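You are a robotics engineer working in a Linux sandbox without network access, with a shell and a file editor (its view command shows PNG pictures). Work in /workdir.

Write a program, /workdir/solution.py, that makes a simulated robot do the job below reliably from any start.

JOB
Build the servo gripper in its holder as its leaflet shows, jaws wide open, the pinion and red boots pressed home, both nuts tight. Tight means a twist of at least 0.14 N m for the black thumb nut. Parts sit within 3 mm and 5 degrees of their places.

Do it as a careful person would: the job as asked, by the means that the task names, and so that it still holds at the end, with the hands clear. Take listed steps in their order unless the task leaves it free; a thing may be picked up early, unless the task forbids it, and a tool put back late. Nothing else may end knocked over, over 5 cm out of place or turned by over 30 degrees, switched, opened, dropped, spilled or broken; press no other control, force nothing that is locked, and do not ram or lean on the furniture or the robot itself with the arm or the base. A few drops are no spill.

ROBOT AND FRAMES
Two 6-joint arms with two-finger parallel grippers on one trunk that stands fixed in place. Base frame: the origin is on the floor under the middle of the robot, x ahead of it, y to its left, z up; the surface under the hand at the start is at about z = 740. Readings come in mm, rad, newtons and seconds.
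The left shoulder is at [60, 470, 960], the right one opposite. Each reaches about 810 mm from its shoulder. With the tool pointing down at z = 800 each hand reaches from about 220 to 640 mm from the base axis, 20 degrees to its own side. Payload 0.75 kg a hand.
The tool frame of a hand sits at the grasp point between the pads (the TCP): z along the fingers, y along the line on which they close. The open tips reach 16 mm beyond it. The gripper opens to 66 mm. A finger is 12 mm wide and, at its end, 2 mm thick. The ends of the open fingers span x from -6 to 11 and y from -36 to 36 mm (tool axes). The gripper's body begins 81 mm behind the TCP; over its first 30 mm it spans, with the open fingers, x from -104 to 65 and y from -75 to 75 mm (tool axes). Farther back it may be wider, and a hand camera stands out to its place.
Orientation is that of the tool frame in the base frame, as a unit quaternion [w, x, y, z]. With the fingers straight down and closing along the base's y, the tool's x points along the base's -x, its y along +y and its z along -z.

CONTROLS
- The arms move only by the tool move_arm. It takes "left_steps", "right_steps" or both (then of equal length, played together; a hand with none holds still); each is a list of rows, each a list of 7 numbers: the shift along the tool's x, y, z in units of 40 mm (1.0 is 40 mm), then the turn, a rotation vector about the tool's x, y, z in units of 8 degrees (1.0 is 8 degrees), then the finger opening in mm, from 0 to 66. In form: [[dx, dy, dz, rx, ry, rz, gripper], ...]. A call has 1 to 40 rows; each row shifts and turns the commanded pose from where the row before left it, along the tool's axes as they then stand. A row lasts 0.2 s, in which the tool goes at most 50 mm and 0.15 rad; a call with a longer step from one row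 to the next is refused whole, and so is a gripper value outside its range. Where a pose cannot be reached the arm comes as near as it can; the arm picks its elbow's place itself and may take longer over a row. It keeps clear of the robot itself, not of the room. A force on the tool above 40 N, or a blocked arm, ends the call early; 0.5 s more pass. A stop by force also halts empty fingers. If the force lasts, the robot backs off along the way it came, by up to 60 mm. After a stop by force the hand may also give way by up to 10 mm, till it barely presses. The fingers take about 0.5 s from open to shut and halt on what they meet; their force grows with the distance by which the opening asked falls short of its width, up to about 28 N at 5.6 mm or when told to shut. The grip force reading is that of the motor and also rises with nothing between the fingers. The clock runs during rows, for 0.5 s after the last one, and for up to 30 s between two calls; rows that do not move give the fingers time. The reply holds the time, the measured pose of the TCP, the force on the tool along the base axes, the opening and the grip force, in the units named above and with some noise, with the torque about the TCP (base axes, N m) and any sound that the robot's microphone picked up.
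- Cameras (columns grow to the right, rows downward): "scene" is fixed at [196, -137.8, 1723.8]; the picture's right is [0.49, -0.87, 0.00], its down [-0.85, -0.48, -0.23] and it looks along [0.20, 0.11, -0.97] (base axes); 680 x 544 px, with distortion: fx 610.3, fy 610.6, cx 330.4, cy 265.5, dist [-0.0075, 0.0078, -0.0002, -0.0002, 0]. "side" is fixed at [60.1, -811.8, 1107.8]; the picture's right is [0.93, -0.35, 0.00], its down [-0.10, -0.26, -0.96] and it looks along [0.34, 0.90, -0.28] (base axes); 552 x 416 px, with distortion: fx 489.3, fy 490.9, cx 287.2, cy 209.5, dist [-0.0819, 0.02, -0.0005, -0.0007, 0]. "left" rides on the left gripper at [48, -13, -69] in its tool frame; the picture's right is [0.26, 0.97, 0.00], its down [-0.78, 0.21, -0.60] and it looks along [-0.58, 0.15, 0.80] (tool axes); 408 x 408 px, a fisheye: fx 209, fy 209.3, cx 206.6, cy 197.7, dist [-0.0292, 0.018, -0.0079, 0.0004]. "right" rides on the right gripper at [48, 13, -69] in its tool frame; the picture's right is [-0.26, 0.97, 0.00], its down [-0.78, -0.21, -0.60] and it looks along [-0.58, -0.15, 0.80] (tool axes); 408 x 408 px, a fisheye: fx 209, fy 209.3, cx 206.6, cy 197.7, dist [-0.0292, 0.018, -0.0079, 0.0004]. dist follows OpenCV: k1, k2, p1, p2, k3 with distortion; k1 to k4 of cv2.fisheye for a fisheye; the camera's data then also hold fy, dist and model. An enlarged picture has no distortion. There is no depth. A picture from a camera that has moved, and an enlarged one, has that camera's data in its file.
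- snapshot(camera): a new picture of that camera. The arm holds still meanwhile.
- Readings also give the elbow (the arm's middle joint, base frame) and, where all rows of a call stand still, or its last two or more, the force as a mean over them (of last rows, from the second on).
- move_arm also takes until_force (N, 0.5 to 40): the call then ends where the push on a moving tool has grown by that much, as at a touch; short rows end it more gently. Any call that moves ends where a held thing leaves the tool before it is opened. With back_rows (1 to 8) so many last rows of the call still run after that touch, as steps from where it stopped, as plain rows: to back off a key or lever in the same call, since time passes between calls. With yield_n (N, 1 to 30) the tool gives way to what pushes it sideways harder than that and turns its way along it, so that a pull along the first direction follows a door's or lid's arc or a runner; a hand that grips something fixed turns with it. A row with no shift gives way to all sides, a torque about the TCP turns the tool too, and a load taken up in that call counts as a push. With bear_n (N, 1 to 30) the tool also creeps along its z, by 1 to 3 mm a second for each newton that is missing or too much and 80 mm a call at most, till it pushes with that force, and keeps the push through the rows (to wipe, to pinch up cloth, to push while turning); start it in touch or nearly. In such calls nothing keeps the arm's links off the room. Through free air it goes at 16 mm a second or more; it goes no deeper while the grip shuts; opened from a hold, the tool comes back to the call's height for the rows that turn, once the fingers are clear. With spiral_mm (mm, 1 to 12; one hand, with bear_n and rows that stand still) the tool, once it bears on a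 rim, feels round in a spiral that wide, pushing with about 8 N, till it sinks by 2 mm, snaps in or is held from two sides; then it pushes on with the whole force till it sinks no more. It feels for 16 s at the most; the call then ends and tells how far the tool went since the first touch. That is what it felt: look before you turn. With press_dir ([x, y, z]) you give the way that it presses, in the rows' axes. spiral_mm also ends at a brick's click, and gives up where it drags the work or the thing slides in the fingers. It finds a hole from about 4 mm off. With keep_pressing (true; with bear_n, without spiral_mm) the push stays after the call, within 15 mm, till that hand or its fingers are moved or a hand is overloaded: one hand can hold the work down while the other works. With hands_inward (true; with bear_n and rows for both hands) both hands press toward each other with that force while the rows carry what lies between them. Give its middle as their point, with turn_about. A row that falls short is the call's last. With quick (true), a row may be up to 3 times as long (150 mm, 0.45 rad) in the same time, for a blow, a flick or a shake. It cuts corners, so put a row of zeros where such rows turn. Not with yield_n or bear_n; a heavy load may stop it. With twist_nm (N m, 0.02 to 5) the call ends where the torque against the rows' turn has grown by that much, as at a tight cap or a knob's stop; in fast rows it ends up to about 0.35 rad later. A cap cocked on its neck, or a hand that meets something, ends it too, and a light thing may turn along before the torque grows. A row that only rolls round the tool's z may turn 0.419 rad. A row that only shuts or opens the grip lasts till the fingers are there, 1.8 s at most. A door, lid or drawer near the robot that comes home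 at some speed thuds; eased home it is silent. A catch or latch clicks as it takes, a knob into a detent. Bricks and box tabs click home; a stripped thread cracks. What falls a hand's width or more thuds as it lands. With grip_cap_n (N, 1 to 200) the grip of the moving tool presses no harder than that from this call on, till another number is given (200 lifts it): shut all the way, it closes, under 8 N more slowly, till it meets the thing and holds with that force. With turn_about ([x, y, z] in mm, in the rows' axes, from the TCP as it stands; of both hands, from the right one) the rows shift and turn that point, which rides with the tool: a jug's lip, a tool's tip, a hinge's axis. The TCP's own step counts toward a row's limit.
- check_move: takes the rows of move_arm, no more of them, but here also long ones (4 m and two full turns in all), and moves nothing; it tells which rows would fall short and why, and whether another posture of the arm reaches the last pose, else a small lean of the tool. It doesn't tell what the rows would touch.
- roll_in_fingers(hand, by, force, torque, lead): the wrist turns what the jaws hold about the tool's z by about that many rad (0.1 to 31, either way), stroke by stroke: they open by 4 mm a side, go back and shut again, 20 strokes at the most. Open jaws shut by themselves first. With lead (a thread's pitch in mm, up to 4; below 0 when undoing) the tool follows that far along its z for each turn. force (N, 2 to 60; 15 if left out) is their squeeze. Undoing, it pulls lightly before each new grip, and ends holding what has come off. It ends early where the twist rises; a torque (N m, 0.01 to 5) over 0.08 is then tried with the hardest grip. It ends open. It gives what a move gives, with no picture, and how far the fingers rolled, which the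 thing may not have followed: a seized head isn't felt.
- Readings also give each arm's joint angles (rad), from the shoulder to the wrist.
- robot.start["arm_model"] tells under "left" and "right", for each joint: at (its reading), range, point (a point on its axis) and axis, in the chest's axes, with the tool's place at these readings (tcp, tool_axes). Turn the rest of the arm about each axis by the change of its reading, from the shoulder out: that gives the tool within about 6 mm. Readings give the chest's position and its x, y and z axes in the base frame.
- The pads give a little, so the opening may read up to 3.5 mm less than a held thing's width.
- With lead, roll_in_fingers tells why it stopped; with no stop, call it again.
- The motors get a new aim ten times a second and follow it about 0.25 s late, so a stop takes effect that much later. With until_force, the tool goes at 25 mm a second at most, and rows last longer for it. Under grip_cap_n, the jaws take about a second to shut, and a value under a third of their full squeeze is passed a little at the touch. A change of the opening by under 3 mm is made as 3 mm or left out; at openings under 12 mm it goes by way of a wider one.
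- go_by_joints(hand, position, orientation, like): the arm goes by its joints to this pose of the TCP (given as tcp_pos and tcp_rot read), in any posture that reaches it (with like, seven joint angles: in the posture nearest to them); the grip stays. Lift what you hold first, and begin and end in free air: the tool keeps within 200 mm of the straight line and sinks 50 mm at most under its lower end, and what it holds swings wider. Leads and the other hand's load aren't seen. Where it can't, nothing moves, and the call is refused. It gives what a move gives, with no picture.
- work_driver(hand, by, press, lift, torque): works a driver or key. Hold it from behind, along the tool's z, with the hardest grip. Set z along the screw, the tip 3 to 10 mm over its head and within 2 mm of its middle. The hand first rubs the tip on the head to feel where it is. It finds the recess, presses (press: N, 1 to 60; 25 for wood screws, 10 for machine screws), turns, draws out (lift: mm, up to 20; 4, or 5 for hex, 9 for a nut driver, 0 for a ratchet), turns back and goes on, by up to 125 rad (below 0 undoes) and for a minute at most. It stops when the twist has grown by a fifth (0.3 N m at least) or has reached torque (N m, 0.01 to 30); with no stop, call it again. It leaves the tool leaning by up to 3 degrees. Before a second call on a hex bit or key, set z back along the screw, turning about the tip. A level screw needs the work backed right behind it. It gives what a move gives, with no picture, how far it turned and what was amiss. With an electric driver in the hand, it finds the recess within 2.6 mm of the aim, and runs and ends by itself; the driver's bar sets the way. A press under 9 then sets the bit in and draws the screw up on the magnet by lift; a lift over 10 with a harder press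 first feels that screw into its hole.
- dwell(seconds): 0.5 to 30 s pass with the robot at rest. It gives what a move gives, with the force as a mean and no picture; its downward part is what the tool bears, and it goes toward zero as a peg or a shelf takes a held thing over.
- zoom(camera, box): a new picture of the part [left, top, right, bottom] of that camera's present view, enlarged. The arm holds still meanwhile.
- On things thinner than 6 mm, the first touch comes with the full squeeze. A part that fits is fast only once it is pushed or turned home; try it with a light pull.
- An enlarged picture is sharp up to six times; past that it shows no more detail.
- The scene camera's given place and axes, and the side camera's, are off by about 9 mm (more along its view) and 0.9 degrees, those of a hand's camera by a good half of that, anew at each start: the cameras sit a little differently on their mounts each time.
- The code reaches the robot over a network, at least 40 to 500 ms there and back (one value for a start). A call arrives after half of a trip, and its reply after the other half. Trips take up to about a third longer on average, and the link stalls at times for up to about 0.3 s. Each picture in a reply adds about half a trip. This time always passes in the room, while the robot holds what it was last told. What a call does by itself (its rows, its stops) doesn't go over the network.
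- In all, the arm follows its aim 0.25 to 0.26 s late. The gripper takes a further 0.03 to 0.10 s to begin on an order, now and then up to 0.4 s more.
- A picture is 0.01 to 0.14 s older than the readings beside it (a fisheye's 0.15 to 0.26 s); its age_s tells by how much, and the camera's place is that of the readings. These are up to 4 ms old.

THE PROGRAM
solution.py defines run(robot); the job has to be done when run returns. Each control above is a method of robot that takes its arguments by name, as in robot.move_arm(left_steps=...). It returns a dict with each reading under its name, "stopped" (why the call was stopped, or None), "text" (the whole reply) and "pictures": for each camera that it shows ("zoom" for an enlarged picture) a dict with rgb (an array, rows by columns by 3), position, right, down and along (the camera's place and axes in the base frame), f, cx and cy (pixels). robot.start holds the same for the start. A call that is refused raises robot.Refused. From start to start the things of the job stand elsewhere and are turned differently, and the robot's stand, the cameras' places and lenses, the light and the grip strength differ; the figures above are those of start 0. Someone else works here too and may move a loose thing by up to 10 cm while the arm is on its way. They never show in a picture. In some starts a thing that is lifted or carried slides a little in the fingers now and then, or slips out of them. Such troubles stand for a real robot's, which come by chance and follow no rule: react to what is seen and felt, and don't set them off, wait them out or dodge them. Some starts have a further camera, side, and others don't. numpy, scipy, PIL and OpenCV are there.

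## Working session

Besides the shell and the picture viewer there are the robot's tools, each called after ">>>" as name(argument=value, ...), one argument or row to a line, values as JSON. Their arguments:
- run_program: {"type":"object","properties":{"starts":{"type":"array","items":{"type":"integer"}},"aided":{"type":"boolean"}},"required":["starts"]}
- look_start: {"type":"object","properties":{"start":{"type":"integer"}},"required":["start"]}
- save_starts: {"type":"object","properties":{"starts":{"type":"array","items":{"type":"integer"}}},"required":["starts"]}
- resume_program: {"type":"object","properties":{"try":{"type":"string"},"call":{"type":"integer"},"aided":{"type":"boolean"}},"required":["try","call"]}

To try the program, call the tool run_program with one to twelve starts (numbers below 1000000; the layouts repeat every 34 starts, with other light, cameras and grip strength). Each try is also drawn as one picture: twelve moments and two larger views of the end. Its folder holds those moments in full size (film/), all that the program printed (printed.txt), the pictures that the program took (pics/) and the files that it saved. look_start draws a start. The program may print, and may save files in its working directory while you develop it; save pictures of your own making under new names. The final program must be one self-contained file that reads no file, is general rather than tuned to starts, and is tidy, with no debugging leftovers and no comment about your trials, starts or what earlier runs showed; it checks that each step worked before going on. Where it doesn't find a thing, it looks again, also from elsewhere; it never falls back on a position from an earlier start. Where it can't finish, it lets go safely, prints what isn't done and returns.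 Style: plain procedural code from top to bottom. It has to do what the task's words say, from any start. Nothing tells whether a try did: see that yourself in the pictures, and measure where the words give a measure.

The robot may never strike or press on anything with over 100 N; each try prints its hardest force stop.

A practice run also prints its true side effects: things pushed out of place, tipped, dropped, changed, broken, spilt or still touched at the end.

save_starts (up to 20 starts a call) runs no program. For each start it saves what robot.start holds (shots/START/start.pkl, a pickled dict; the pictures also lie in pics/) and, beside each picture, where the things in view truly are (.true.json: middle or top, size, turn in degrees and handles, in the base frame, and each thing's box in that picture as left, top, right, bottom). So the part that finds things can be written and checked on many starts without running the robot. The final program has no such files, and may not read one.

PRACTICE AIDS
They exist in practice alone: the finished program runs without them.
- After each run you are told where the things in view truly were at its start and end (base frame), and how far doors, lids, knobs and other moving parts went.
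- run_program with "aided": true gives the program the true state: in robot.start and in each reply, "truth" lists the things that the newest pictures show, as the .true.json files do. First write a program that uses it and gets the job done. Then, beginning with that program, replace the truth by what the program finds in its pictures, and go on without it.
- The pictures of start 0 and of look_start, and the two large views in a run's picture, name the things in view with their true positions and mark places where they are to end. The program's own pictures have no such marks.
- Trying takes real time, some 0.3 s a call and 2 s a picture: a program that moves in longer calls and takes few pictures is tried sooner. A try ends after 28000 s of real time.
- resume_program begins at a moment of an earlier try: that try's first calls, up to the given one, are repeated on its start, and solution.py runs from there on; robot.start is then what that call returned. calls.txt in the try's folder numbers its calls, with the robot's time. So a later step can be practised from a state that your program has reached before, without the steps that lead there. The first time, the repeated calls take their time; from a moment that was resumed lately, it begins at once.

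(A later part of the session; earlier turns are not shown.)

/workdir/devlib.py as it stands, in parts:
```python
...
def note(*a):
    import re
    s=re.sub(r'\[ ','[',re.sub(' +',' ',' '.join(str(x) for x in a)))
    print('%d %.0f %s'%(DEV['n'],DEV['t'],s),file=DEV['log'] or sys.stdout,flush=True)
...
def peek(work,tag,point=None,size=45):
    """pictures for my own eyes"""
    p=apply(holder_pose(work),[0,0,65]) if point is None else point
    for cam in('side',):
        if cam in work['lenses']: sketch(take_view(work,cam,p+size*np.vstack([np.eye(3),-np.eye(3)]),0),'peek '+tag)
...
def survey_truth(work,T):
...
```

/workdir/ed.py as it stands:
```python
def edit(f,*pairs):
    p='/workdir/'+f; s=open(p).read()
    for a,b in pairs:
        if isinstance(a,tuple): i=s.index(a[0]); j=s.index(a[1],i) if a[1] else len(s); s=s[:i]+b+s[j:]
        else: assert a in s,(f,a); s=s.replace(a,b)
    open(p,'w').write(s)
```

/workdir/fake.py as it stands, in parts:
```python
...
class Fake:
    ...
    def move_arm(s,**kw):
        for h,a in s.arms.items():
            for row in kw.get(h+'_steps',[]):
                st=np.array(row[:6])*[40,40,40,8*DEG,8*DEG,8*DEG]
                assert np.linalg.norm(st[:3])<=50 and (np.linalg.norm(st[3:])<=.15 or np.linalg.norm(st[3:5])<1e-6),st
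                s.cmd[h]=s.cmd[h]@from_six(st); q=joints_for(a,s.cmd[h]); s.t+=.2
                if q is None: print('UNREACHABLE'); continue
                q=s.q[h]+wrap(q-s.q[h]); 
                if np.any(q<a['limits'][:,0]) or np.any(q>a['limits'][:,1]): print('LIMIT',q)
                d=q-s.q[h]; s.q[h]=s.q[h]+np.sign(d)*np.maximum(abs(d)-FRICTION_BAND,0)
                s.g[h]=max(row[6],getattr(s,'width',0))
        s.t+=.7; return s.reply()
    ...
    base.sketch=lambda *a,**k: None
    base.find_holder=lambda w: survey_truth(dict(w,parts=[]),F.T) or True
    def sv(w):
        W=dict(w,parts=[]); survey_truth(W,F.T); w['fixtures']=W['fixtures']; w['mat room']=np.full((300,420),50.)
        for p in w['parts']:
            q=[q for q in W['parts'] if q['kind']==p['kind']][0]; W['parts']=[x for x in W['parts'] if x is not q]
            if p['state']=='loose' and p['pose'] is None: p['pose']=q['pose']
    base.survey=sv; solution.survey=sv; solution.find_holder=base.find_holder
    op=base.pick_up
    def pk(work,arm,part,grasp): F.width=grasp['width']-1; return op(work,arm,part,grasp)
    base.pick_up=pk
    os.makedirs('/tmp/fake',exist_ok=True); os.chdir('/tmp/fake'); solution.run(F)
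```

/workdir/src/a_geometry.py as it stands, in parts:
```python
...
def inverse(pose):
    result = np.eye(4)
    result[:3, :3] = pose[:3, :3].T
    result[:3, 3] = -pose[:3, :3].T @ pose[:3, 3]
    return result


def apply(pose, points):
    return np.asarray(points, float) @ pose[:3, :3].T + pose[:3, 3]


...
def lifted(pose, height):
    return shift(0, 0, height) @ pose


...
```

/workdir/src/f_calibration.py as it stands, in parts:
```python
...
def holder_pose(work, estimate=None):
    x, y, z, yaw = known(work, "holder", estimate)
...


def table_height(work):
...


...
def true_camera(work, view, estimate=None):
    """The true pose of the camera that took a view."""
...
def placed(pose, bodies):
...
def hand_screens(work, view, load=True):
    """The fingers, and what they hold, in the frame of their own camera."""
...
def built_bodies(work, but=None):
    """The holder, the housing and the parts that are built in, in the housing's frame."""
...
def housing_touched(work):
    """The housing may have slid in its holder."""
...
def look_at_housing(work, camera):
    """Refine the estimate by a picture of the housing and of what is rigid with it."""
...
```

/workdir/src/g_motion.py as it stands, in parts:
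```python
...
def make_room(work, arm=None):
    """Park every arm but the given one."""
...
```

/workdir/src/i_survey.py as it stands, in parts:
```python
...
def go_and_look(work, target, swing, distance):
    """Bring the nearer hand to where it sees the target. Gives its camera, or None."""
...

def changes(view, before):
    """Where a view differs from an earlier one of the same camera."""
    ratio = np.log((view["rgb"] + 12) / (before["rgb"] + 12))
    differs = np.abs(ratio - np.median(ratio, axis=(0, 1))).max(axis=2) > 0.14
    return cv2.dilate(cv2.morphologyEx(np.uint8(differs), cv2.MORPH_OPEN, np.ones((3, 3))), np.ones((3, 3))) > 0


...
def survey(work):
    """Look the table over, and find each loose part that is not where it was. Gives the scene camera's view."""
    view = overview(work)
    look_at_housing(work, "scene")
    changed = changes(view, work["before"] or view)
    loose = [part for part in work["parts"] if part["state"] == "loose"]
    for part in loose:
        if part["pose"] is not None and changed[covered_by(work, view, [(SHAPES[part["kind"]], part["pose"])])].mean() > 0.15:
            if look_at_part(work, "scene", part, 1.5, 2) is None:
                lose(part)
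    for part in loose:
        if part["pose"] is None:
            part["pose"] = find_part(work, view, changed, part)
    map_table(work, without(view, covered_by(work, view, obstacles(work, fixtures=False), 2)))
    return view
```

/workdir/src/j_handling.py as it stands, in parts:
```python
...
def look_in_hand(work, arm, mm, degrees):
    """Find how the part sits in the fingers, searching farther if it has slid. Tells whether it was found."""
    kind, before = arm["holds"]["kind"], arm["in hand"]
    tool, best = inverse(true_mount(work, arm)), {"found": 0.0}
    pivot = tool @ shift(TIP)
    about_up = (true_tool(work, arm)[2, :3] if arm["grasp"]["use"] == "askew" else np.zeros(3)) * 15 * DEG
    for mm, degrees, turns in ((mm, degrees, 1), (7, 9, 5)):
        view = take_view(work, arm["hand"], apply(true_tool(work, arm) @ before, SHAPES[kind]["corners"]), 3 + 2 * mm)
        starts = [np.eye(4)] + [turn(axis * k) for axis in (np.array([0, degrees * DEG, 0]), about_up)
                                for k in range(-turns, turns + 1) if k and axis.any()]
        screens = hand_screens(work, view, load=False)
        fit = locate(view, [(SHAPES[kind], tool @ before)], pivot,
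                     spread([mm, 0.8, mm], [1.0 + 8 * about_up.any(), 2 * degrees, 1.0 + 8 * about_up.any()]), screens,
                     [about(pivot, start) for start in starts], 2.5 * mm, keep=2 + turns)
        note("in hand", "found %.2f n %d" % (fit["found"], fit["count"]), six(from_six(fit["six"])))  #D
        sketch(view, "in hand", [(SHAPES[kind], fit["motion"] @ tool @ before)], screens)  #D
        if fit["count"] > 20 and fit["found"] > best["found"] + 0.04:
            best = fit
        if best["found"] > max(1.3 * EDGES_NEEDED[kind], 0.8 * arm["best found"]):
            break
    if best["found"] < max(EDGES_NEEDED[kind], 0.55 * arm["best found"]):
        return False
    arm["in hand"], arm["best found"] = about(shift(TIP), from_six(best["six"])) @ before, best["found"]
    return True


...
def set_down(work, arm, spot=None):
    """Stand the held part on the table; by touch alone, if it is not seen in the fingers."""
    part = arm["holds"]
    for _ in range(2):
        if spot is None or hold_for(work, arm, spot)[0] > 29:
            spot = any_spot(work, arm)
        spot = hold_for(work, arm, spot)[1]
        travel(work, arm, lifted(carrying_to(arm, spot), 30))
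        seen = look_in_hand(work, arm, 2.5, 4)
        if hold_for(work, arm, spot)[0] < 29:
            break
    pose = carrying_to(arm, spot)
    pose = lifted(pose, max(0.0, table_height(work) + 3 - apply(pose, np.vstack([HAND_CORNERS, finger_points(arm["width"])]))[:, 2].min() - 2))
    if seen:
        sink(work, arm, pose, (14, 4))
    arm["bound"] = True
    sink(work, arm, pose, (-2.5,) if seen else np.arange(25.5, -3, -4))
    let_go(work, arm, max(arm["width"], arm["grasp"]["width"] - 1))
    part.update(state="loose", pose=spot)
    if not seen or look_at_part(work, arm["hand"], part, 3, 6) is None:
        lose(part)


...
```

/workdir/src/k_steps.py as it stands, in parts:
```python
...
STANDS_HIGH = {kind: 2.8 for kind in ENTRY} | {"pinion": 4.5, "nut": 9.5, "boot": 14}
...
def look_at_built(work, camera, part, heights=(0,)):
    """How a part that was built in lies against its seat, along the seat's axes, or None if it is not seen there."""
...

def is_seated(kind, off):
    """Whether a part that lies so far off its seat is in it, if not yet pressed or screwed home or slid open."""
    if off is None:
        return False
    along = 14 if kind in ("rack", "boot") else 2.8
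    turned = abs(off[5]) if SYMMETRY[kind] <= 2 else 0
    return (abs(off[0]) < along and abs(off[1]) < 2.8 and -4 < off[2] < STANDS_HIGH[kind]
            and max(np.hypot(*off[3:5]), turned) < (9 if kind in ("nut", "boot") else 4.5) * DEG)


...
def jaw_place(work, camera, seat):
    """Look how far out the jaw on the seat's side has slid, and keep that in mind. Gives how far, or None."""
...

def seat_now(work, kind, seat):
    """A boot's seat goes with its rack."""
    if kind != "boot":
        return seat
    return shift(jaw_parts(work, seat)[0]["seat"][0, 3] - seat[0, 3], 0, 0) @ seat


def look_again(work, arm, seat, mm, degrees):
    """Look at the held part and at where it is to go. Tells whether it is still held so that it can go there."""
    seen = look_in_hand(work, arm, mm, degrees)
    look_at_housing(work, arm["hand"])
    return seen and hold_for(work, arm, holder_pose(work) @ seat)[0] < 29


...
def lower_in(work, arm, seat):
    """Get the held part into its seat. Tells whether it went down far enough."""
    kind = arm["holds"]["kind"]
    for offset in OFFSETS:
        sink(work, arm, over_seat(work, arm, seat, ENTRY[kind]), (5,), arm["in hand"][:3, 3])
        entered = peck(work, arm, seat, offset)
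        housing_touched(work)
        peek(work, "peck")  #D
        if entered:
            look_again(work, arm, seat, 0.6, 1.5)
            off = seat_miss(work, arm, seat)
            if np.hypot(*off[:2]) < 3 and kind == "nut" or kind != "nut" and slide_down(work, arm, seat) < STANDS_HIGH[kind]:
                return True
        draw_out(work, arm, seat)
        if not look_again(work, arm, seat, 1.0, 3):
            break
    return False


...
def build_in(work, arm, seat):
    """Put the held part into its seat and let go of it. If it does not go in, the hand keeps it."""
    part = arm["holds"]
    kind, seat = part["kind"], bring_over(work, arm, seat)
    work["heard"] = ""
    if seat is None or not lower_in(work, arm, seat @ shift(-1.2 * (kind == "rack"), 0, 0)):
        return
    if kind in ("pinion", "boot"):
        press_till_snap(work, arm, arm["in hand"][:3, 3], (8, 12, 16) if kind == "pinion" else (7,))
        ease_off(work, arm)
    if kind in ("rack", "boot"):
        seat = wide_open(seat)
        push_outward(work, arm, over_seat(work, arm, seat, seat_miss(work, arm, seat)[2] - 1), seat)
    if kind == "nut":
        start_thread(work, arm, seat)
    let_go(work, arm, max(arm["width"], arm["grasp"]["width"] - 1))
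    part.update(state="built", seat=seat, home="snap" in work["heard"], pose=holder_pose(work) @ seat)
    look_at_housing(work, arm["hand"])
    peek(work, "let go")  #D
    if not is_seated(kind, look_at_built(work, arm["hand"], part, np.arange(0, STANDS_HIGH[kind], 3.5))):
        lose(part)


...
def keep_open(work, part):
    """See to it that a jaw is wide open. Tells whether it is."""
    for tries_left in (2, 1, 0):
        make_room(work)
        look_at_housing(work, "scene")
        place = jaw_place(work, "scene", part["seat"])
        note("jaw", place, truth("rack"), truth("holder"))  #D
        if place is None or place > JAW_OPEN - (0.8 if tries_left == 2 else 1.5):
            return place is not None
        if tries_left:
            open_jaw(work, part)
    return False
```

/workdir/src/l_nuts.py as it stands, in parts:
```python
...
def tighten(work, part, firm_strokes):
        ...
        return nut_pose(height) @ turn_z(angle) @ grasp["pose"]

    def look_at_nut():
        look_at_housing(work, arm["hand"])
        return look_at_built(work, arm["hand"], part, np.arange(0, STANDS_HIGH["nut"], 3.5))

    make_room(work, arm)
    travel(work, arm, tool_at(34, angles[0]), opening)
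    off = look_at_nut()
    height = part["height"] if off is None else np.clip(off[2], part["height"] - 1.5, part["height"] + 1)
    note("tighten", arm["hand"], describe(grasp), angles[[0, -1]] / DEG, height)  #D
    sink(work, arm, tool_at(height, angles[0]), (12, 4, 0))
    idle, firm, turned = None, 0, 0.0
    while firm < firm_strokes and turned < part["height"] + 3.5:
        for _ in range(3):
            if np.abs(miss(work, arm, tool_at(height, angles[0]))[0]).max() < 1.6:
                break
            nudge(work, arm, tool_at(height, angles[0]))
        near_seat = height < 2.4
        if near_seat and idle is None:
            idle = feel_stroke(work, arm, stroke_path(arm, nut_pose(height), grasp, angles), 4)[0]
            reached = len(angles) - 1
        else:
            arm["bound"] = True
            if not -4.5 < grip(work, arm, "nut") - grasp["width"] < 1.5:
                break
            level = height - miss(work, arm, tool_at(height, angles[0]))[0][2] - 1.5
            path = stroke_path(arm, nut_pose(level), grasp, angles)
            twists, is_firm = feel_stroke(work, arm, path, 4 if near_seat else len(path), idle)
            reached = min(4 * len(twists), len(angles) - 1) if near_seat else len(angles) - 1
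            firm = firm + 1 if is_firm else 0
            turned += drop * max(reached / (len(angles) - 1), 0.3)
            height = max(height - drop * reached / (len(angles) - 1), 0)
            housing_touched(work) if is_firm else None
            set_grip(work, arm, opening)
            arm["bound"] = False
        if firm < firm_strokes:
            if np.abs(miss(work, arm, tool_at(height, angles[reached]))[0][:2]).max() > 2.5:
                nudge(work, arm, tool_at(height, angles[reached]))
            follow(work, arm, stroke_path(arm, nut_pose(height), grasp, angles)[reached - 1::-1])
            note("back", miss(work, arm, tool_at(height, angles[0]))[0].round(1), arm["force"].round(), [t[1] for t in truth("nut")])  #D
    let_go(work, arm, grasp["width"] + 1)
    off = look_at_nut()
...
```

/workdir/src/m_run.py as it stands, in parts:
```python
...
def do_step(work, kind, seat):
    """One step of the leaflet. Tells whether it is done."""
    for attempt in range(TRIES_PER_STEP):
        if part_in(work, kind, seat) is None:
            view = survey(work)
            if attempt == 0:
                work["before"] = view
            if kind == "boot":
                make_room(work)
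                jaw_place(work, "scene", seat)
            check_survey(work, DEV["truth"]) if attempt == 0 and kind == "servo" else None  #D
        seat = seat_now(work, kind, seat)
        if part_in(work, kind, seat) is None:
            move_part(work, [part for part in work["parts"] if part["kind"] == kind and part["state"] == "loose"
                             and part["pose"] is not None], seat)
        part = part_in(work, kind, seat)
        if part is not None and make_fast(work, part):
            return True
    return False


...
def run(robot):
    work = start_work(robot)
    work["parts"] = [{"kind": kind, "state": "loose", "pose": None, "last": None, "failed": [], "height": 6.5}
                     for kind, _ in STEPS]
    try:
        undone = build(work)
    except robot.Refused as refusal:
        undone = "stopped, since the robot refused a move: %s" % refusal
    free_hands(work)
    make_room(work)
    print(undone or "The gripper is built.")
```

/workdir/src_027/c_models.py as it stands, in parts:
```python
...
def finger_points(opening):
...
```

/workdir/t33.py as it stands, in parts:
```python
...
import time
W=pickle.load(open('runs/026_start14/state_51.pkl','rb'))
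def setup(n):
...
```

```bash
cd /workdir && df -h . | tail -1 && du -sh runs && python - <<'E'
from ed import edit
edit('src/j_handling.py',('''    pose = lifted(pose, max(0.0, table_height(work) + 3 - apply(pose, np.vstack([HAND_CORNERS, finger_points(arm["width"])]))[:, 2].min() - 2))
''','''    lowest = apply(pose, np.vstack([HAND_CORNERS, finger_points(arm["width"])]))[:, 2].min()
    pose = lifted(pose, max(0.0, table_height(work) + 1 - lowest))
'''),
('''        screens = hand_screens(work, view, load=False)
''','''        screens = hand_screens(work, view, load=False) + placed(inverse(true_camera(work, view)) @ holder_pose(work), built_bodies(work))
'''))
edit('src/i_survey.py',('''def changes(view, before):
    """Where a view differs from an earlier one of the same camera."""
    ratio = np.log((view["rgb"] + 12) / (before["rgb"] + 12))''','''def changes(picture, before):
    """Where a picture differs from an earlier one of the same camera."""
    ratio = np.log((picture + 12) / (before + 12))'''),
('changes(view, work["before"] or view)','changes(view["rgb"], view["rgb"] if work["before"] is None else work["before"])'),
('''Gives the scene camera's view."""''','''Gives the scene camera's picture."""'''),
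('''fixtures=False), 2)))
    return view''','''fixtures=False), 2)))
    return view["rgb"]'''))
edit('src/m_run.py',('''            view = survey(work)
            if attempt == 0:
                work["before"] = view
            if kind == "boot":
                make_room(work)
                jaw_place(work, "scene", seat)
''','''            picture = survey(work)
            if attempt == 0:
                work["before"] = picture
            if kind == "boot":
                find_jaw(work, seat)
'''),('"height": 6.5','"height": 6.0'))
edit('src/k_steps.py',('''def seat_now(''','''def find_jaw(work, seat):
    """Like jaw_place, from the scene camera and else from a hand."""
    make_room(work)
    look_at_housing(work, "scene")
    place = jaw_place(work, "scene", seat)
    for swing in (0, 40, -40):
        camera = go_and_look(work, (holder_pose(work) @ seat)[:3, 3], swing, 100) if place is None else None
        if camera:
            look_at_housing(work, camera)
            place = jaw_place(work, camera, seat)
    return place


def seat_now('''),
('''        make_room(work)
        look_at_housing(work, "scene")
        place = jaw_place(work, "scene", part["seat"])
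        note("jaw"''','''        place = find_jaw(work, part["seat"])
        note("jaw"'''))
edit('src/l_nuts.py',('''    def look_at_nut():
        look_at_housing(work, arm["hand"])
        return look_at_built(work, arm["hand"], part, np.arange(0, STANDS_HIGH["nut"], 3.5))

''',''),('''    off = look_at_nut()
    height = part["height"] if off is None else np.clip(off[2], part["height"] - 1.5, part["height"] + 1)
''','''    look_at_housing(work, arm["hand"])
    height = part["height"]
'''),('''    off = look_at_nut()
    peek''','''    housing_touched(work)
    off = look_at_seated(work, arm["hand"], part)
    peek'''),('            housing_touched(work) if is_firm else None\n',''),('height < 2.4','height < 2.0'))
edit('src/k_steps.py',('''def is_seated(''','''def look_at_seated(work, camera, part):
    """Like look_at_built, for a part that may still stand high."""
    look_at_housing(work, camera)
    return look_at_built(work, camera, part, np.arange(0, STANDS_HIGH[part["kind"]], 3.5))


def is_seated('''),('''    look_at_housing(work, arm["hand"])
    peek(work, "let go")  #D
    if not is_seated(kind, look_at_built(work, arm["hand"], part, np.arange(0, STANDS_HIGH[kind], 3.5))):''','''    peek(work, "let go")  #D
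    if not is_seated(kind, look_at_seated(work, arm["hand"], part)):'''),
('''    look_at_housing(work, arm["hand"])
    off = look_at_built(work, arm["hand"], part, np.arange(0, STANDS_HIGH[part["kind"]], 3.5))
''','''    off = look_at_seated(work, arm["hand"], part)
'''))
edit('fake.py',("                if q is None: print('UNREACHABLE'); continue\n",''),
(("    base.find_holder=",None),'''    base.find_holder=lambda w: survey_truth(dict(w,parts=[]),F.T) or True
    import t33
    def sv(w):
        W=t33.setup(int(sys.argv[1])); w['fixtures']=W['fixtures']; w['mat room']=W['mat room']
        for p in w['parts']:
            q=[q for q in W['parts'] if q['kind']==p['kind']][0]; W['parts']=[x for x in W['parts'] if x is not q]
            if p['state']=='loose' and p['pose'] is None: p['pose']=q['pose']
    base.survey=sv
    op=base.pick_up
    def pk(work,arm,part,grasp): F.width=grasp['width']-1; return op(work,arm,part,grasp)
    base.pick_up=pk
    fs=base.feel_stroke
    def f(w,a,p,s,idle=None): r=fs(w,a,p,s,idle); return r[0],idle is not None
    base.feel_stroke=f
    os.makedirs('/tmp/fake',exist_ok=True); os.chdir('/tmp/fake'); solution.run(F)
'''))
edit('t33.py',("open('runs/026","open('/workdir/runs/026"))
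E
time python fake.py 14; grep -c . /tmp/fake/log.txt; grep "STEP\|plan\|FAILED\|END\|Error" /tmp/fake/log.txt | cut -c1-150
```

```text
/dev/vda        252G  3.9G   78G   5% /
1.5G	runs
The gripper is built.
523
28 50 plan servo part 0.0 seat 2.1 direct 2.1 best 2.1 left build at [0. 0. 31.] z [0. 0.17 -0.98] x [-0. 0.98 0.17] None
66 95 STEP servo [([360.0, 112.0, 761.0], 131.0, 0, [740.0, 782.0]), ([360.0, 112.0, 761.0], 131.0, 0, [740.0, 782.0]), ([360.0, 112.0, 761.0], 131.0,
66 95 plan plate part 0.0 seat 0.6 direct 0.6 best 0.6 left build at [15. 0. 8.] z [-0.09 0. -1. ] x [-1. 0. 0.09] None
102 133 STEP plate [([572.0, 236.0, 746.0], -72.0, 0, [740.0, 752.0]), ([572.0, 236.0, 746.0], -72.0, 0, [740.0, 752.0]), ([572.0, 236.0, 746.0], -72.
102 133 plan pinion part 1.5 seat 0.0 direct 3.2 best 3.2 right build at [0. 0. 19.] z [0.64 0. -0.77] x [-0.77 0. -0.64] None
135 166 STEP pinion [([593.0, -17.0, 752.0], -53.0, 0, [740.0, 765.0]), ([593.0, -17.0, 752.0], -53.0, 0, [740.0, 765.0]), ([593.0, -17.0, 752.0], -53
135 166 plan rack part 0.0 seat 0.2 direct 0.2 best 0.2 left build at [0. 0. 25.] z [0.26 0. -0.97] x [0.97 0. 0.26] None
135 166 plan rack part 0.0 seat 0.2 direct 0.2 best 0.2 left build at [0. 0. 25.] z [0.26 0. -0.97] x [0.97 0. 0.26] None
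174 212 STEP rack [([386.0, 210.0, 765.0], 66.0, 0, [740.0, 790.0]), ([309.0, 242.0, 765.0], -158.0, 0, [740.0, 790.0]), ([386.0, 210.0, 765.0], 66.0,
174 212 plan rack part 0.0 seat 0.0 direct 0.0 best 0.0 left build at [0. 0. 24.] z [0. 0. -1.] x [1. 0. 0.] None
212 249 STEP rack [([386.0, 210.0, 765.0], 66.0, 0, [740.0, 790.0]), ([309.0, 242.0, 765.0], -158.0, 0, [740.0, 790.0]), ([386.0, 210.0, 765.0], 66.0,
212 249 plan cover part 0.0 seat 1.3 direct 2.1 best 2.1 left build at [0. 27. 4.] z [-0. -0.17 -0.98] x [-0. -0.98 0.17] None
248 288 STEP cover [([314.0, -43.0, 744.0], -63.0, 0, [740.0, 748.0]), ([314.0, -43.0, 744.0], -63.0, 0, [740.0, 748.0]), ([314.0, -43.0, 744.0], -63.
248 288 plan nut part 0.0 seat 0.1 direct 0.4 best 0.4 left build at [0. 0. 10.] z [0.42 0. -0.91] x [0.91 0. 0.42] None
248 288 plan nut part 0.0 seat 0.1 direct 0.1 best 0.1 left build at [0. 0. 9.] z [0.26 0. -0.97] x [-0.97 0. -0.26] None
364 516 STEP nut [([403.0, -60.0, 748.0], -95.0, 0, [740.0, 756.0]), ([304.0, 183.0, 748.0], -126.0, 0, [740.0, 756.0]), ([403.0, -60.0, 748.0], -95.0
364 516 plan nut part 0.0 seat 0.0 direct 0.4 best 0.4 left build at [0. 0. 10.] z [0.42 0. -0.91] x [0.91 0. 0.42] None
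478 745 STEP nut [([403.0, -60.0, 748.0], -95.0, 0, [740.0, 756.0]), ([304.0, 183.0, 748.0], -126.0, 0, [740.0, 756.0]), ([403.0, -60.0, 748.0], -95.0
517 808 plan boot part 0.0 seat 0.2 direct 3.0 best 3.0 left build at [0. 0. 15.] z [0.82 0. -0.57] x [0.57 0. 0.82] None
517 808 plan boot part 0.8 seat 0.2 direct inf best 9.1 right askew at [-3. 0. 12.] z [-0.94 -0.3 0.17] x [-0.34 0.81 -0.47] (1, array([329.1, -10.3, 
558 857 STEP boot [([276.0, 82.0, 749.0], 151.0, 90, [740.0, 759.0]), ([529.0, -28.0, 749.0], 174.0, 90, [740.0, 759.0]), ([276.0, 82.0, 749.0], 151.0
561 861 plan boot part 0.9 seat 0.0 direct inf best 9.1 right askew at [-3. 0. 12.] z [-0.94 -0.3 0.17] x [-0.34 0.81 -0.47] (1, array([329.1, -10.3, 
587 898 plan boot part 0.0 seat 0.0 direct 2.5 best 2.5 left build at [0. 0. 15.] z [0.82 0. -0.57] x [0.57 0. 0.82] None
627 941 STEP boot [([276.0, 82.0, 749.0], 151.0, 90, [740.0, 759.0]), ([529.0, -28.0, 749.0], 174.0, 90, [740.0, 759.0]), ([276.0, 82.0, 749.0], 151.0
632 945 END cpu 24
real	0m23.753s
user	0m23.133s
sys	0m0.600s
```

>>> run_program(
  starts=[0,1,3,9,10,14],
  aided=true,
)

```text
start 0: the program ran to its end; ended at 1647 s after 941 calls; force stops 0; side effects: none; picture: runs/028_start0/film.png
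truly, at the start (base frame, mm): gripper servo middle [381.0, 93.0, 761.0], turned -78.0 degrees; guide plate middle [519.0, 86.0, 746.0], turned 10.0 degrees; gripper cover middle [408.0, -231.0, 744.0], turned 125.0 degrees; rack jaw middle [321.0, -243.0, 765.0], turned -106.0 degrees; rack jaw middle [290.0, 56.0, 765.0], turned -135.0 degrees; pinion middle [393.0, -153.0, 752.0], turned -139.0 degrees; finger boot middle [578.0, -190.0, 749.0], turned 178.0 degrees; black thumb nut middle [414.0, -97.0, 748.0], turned -86.0 degrees; finger boot middle [503.0, -173.0, 749.0], turned 71.0 degrees; black thumb nut middle [594.0, -50.0, 748.0], turned -105.0 degrees; yellow gear motor middle [405.0, -325.0, 751.0], turned -90.0 degrees; battery middle [328.0, -325.0, 747.0], turned -86.0 degrees; battery middle [286.0, -325.0, 747.0], turned -93.0 degrees; rover wheel middle [406.0, -405.0, 771.0], turned 0.0 degrees; gripper housing middle [485.0, -55.0, 778.0], turned -90.0 degrees; bumper middle [303.0, -435.0, 749.0], turned -96.0 degrees
truly, at the end (base frame, mm): gripper servo middle [485.0, -65.0, 769.0], turned -91.0 degrees; guide plate middle [486.0, -54.0, 792.0], turned -90.0 degrees; gripper cover middle [485.0, -55.0, 802.0], turned -91.0 degrees; rack jaw middle [480.0, -39.0, 814.0], turned 90.0 degrees; rack jaw middle [491.0, -70.0, 814.0], turned -90.0 degrees; pinion middle [485.0, -55.0, 798.0], turned 178.0 degrees; finger boot middle [486.0, -14.0, 831.0], turned -90.0 degrees; black thumb nut middle [518.0, -55.0, 814.0], turned -69.0 degrees; finger boot middle [485.0, -95.0, 831.0], turned -90.0 degrees; black thumb nut middle [452.0, -55.0, 814.0], turned -92.0 degrees; bumper middle [303.0, -435.0, 749.0], turned -96.0 degrees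; spacer sleeve middle [310.0, -520.0, 754.0], turned 90.0 degrees; rover wheel middle [406.0, -405.0, 771.0], turned 0.0 degrees; spacer sleeve middle [316.0, -570.0, 754.0], turned 90.0 degrees; spacer sleeve middle [310.0, -620.0, 754.0], turned 90.0 degrees; battery middle [286.0, -325.0, 747.0], turned -93.0 degrees
The gripper is built.

start 1: the program ran to its end; ended at 1470 s after 907 calls; force stops 0; side effects: none; picture: runs/028_start1/film.png
truly, at the start (base frame, mm): gripper servo middle [393.0, -128.0, 761.0], turned -44.0 degrees; guide plate middle [536.0, 136.0, 746.0], turned -98.0 degrees; gripper cover middle [528.0, -142.0, 744.0], turned -18.0 degrees; rack jaw middle [572.0, 13.0, 765.0], turned -103.0 degrees; rack jaw middle [288.0, 150.0, 765.0], turned -150.0 degrees; pinion middle [453.0, -147.0, 752.0], turned -161.0 degrees; finger boot middle [596.0, -90.0, 749.0], turned -62.0 degrees; black thumb nut middle [292.0, -197.0, 748.0], turned -3.0 degrees; finger boot middle [274.0, -40.0, 749.0], turned -42.0 degrees; black thumb nut middle [268.0, -138.0, 748.0], turned 146.0 degrees; yellow gear motor middle [405.0, -275.0, 751.0], turned -90.0 degrees; battery middle [328.0, -275.0, 747.0], turned -86.0 degrees; battery middle [286.0, -275.0, 747.0], turned -93.0 degrees; rover wheel middle [406.0, -355.0, 771.0], turned 0.0 degrees; bumper middle [303.0, -385.0, 749.0], turned -96.0 degrees; controller deck middle [546.0, -296.0, 750.0], turned -93.0 degrees
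truly, at the end (base frame, mm): gripper servo middle [485.0, -15.0, 769.0], turned -90.0 degrees; guide plate middle [485.0, -5.0, 792.0], turned -90.0 degrees; gripper cover middle [484.0, -5.0, 802.0], turned -91.0 degrees; rack jaw middle [479.0, 11.0, 814.0], turned 90.0 degrees; rack jaw middle [491.0, -19.0, 814.0], turned -90.0 degrees; pinion middle [485.0, -5.0, 798.0], turned -120.0 degrees; finger boot middle [485.0, 36.0, 831.0], turned 90.0 degrees; black thumb nut middle [452.0, -5.0, 814.0], turned -94.0 degrees; finger boot middle [485.0, -44.0, 831.0], turned 90.0 degrees; black thumb nut middle [518.0, -5.0, 814.0], turned 46.0 degrees; spacer sleeve middle [310.0, -470.0, 754.0], turned 90.0 degrees; spacer sleeve middle [316.0, -520.0, 754.0], turned 90.0 degrees; spacer sleeve middle [310.0, -570.0, 754.0], turned 90.0 degrees; bumper middle [303.0, -385.0, 749.0], turned -96.0 degrees; rover wheel middle [406.0, -355.0, 771.0], turned 0.0 degrees; rover chassis middle [480.0, -520.0, 780.0], turned -90.0 degrees
The gripper is built.

start 3: the program ran to its end; ended at 1049 s after 688 calls; force stops 0; side effects: none; picture: runs/028_start3/film.png
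truly, at the start (base frame, mm): gripper servo middle [372.0, 76.0, 761.0], turned -143.0 degrees; guide plate middle [597.0, -35.0, 746.0], turned -62.0 degrees; gripper cover middle [371.0, 242.0, 744.0], turned 56.0 degrees; rack jaw middle [595.0, 208.0, 765.0], turned -149.0 degrees; rack jaw middle [428.0, -77.0, 765.0], turned -157.0 degrees; pinion middle [314.0, -39.0, 752.0], turned -87.0 degrees; finger boot middle [421.0, 164.0, 749.0], turned -95.0 degrees; black thumb nut middle [304.0, 151.0, 748.0], turned -122.0 degrees; finger boot middle [513.0, 234.0, 749.0], turned 177.0 degrees; black thumb nut middle [452.0, 77.0, 748.0], turned 27.0 degrees; battery middle [336.0, -175.0, 747.0], turned -93.0 degrees; battery middle [378.0, -175.0, 747.0], turned -86.0 degrees; yellow gear motor middle [455.0, -175.0, 751.0], turned -90.0 degrees; rover wheel middle [456.0, -255.0, 771.0], turned 0.0 degrees; bumper middle [353.0, -285.0, 749.0], turned -96.0 degrees; gripper housing middle [535.0, 95.0, 778.0], turned -90.0 degrees
truly, at the end (base frame, mm): gripper servo middle [535.0, 85.0, 769.0], turned -91.0 degrees; guide plate middle [536.0, 95.0, 792.0], turned -90.0 degrees; gripper cover middle [534.0, 95.0, 802.0], turned -91.0 degrees; rack jaw middle [542.0, 83.0, 814.0], turned -90.0 degrees; rack jaw middle [529.0, 110.0, 814.0], turned 90.0 degrees; pinion middle [535.0, 95.0, 798.0], turned -92.0 degrees; finger boot middle [421.0, 164.0, 749.0], turned -95.0 degrees; black thumb nut middle [304.0, 151.0, 748.0], turned -122.0 degrees; finger boot middle [513.0, 234.0, 749.0], turned 177.0 degrees; black thumb nut middle [568.0, 95.0, 814.0], turned -103.0 degrees; spacer sleeve middle [360.0, -470.0, 754.0], turned 90.0 degrees; spacer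 sleeve middle [366.0, -420.0, 754.0], turned 90.0 degrees; spacer sleeve middle [360.0, -370.0, 754.0], turned 90.0 degrees; bumper middle [353.0, -285.0, 749.0], turned -96.0 degrees; rover chassis middle [530.0, -420.0, 780.0], turned -90.0 degrees; rover wheel middle [456.0, -255.0, 771.0], turned 0.0 degrees
not built in: nut, boot, boot

start 9: the program ran to its end; ended at 1565 s after 904 calls; force stops 0; side effects: none; picture: runs/028_start9/film.png
truly, at the start (base frame, mm): gripper servo middle [579.0, -124.0, 761.0], turned -145.0 degrees; guide plate middle [544.0, 72.0, 746.0], turned 151.0 degrees; gripper cover middle [495.0, -210.0, 744.0], turned -172.0 degrees; rack jaw middle [375.0, -97.0, 765.0], turned -10.0 degrees; rack jaw middle [386.0, -223.0, 765.0], turned -54.0 degrees; pinion middle [279.0, 22.0, 752.0], turned 161.0 degrees; finger boot middle [350.0, -40.0, 749.0], turned -122.0 degrees; black thumb nut middle [302.0, -113.0, 748.0], turned 18.0 degrees; finger boot middle [337.0, 51.0, 749.0], turned 146.0 degrees; black thumb nut middle [255.0, -61.0, 748.0], turned 167.0 degrees; rover wheel middle [406.0, -405.0, 771.0], turned 0.0 degrees; yellow gear motor middle [405.0, -325.0, 751.0], turned -90.0 degrees; controller deck middle [546.0, -346.0, 750.0], turned -93.0 degrees; battery middle [328.0, -325.0, 747.0], turned -86.0 degrees; rover chassis middle [480.0, -570.0, 780.0], turned -90.0 degrees; bumper middle [303.0, -435.0, 749.0], turned -96.0 degrees
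truly, at the end (base frame, mm): gripper servo middle [485.0, -65.0, 769.0], turned -90.0 degrees; guide plate middle [485.0, -55.0, 792.0], turned 91.0 degrees; gripper cover middle [484.0, -55.0, 802.0], turned 90.0 degrees; rack jaw middle [491.0, -70.0, 814.0], turned -90.0 degrees; rack jaw middle [479.0, -40.0, 814.0], turned 91.0 degrees; pinion middle [485.0, -55.0, 798.0], turned 29.0 degrees; finger boot middle [486.0, -95.0, 831.0], turned 90.0 degrees; black thumb nut middle [518.0, -55.0, 814.0], turned 75.0 degrees; finger boot middle [485.0, -15.0, 833.0], turned 91.0 degrees; black thumb nut middle [452.0, -55.0, 814.0], turned 86.0 degrees; spacer sleeve middle [310.0, -520.0, 754.0], turned 90.0 degrees; bumper middle [303.0, -435.0, 749.0], turned -96.0 degrees; rover wheel middle [406.0, -405.0, 771.0], turned 0.0 degrees; spacer sleeve middle [316.0, -570.0, 754.0], turned 90.0 degrees; spacer sleeve middle [310.0, -620.0, 754.0], turned 90.0 degrees; battery middle [286.0, -325.0, 747.0], turned -93.0 degrees
The gripper is built.

start 10: the program ran to its end; ended at 1498 s after 914 calls; force stops 0; side effects: none; picture: runs/028_start10/film.png
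truly, at the start (base frame, mm): gripper servo middle [537.0, -135.0, 761.0], turned 142.0 degrees; guide plate middle [469.0, 179.0, 746.0], turned -165.0 degrees; gripper cover middle [595.0, 35.0, 744.0], turned -166.0 degrees; rack jaw middle [346.0, 99.0, 765.0], turned 89.0 degrees; rack jaw middle [309.0, -38.0, 765.0], turned 118.0 degrees; pinion middle [283.0, 96.0, 752.0], turned 136.0 degrees; finger boot middle [304.0, 192.0, 749.0], turned 72.0 degrees; black thumb nut middle [575.0, 193.0, 748.0], turned 1.0 degrees; finger boot middle [509.0, -50.0, 749.0], turned 96.0 degrees; black thumb nut middle [597.0, -42.0, 748.0], turned -75.0 degrees; battery middle [328.0, -225.0, 747.0], turned -86.0 degrees; gripper housing middle [485.0, 45.0, 778.0], turned -90.0 degrees; battery middle [286.0, -225.0, 747.0], turned -93.0 degrees; yellow gear motor middle [405.0, -225.0, 751.0], turned -90.0 degrees; rover wheel middle [406.0, -305.0, 771.0], turned 0.0 degrees; bumper middle [303.0, -335.0, 749.0], turned -96.0 degrees
truly, at the end (base frame, mm): gripper servo middle [486.0, 36.0, 769.0], turned -90.0 degrees; guide plate middle [486.0, 46.0, 792.0], turned 91.0 degrees; gripper cover middle [485.0, 45.0, 802.0], turned -91.0 degrees; rack jaw middle [492.0, 31.0, 814.0], turned -89.0 degrees; rack jaw middle [480.0, 60.0, 814.0], turned 90.0 degrees; pinion middle [486.0, 46.0, 798.0], turned -15.0 degrees; finger boot middle [486.0, 6.0, 831.0], turned 91.0 degrees; black thumb nut middle [518.0, 45.0, 814.0], turned -73.0 degrees; finger boot middle [486.0, 85.0, 831.0], turned -90.0 degrees; black thumb nut middle [452.0, 45.0, 814.0], turned -102.0 degrees; spacer sleeve middle [316.0, -470.0, 754.0], turned 90.0 degrees; spacer sleeve middle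 [310.0, -520.0, 754.0], turned 90.0 degrees; spacer sleeve middle [310.0, -420.0, 754.0], turned 90.0 degrees; bumper middle [303.0, -335.0, 749.0], turned -96.0 degrees; rover chassis middle [480.0, -470.0, 780.0], turned -90.0 degrees; rover wheel middle [406.0, -305.0, 771.0], turned 0.0 degrees
The gripper is built.

start 14: the program ran to its end; ended at 1470 s after 982 calls; force stops 0; side effects: none; picture: runs/028_start14/film.png
truly, at the start (base frame, mm): gripper servo middle [360.0, 112.0, 761.0], turned 131.0 degrees; guide plate middle [572.0, 236.0, 746.0], turned -72.0 degrees; gripper cover middle [314.0, -43.0, 744.0], turned -63.0 degrees; rack jaw middle [386.0, 210.0, 765.0], turned 66.0 degrees; rack jaw middle [309.0, 242.0, 765.0], turned -158.0 degrees; pinion middle [593.0, -17.0, 752.0], turned -53.0 degrees; finger boot middle [276.0, 82.0, 749.0], turned 151.0 degrees; black thumb nut middle [403.0, -60.0, 748.0], turned -95.0 degrees; finger boot middle [529.0, -28.0, 749.0], turned 174.0 degrees; black thumb nut middle [304.0, 183.0, 748.0], turned -126.0 degrees; battery middle [286.0, -175.0, 747.0], turned -93.0 degrees; battery middle [328.0, -175.0, 747.0], turned -86.0 degrees; yellow gear motor middle [405.0, -175.0, 751.0], turned -90.0 degrees; rover wheel middle [406.0, -255.0, 771.0], turned 0.0 degrees; bumper middle [303.0, -285.0, 749.0], turned -96.0 degrees; gripper housing middle [485.0, 95.0, 778.0], turned -90.0 degrees
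truly, at the end (base frame, mm): gripper servo middle [485.0, 85.0, 769.0], turned -89.0 degrees; guide plate middle [485.0, 95.0, 792.0], turned -89.0 degrees; gripper cover middle [484.0, 95.0, 802.0], turned -90.0 degrees; rack jaw middle [492.0, 80.0, 814.0], turned -89.0 degrees; rack jaw middle [479.0, 110.0, 814.0], turned 91.0 degrees; pinion middle [485.0, 95.0, 798.0], turned -17.0 degrees; finger boot middle [486.0, 55.0, 831.0], turned 91.0 degrees; black thumb nut middle [452.0, 95.0, 814.0], turned -50.0 degrees; finger boot middle [485.0, 135.0, 831.0], turned 91.0 degrees; black thumb nut middle [518.0, 95.0, 814.0], turned 123.0 degrees; spacer sleeve middle [310.0, -470.0, 754.0], turned 90.0 degrees; spacer sleeve middle [316.0, -420.0, 754.0], turned 90.0 degrees; spacer sleeve middle [310.0, -370.0, 754.0], turned 90.0 degrees; rover chassis middle [480.0, -420.0, 780.0], turned -90.0 degrees; bumper middle [303.0, -285.0, 749.0], turned -96.0 degrees; rover wheel middle [406.0, -255.0, 771.0], turned 0.0 degrees
The gripper is built.
```

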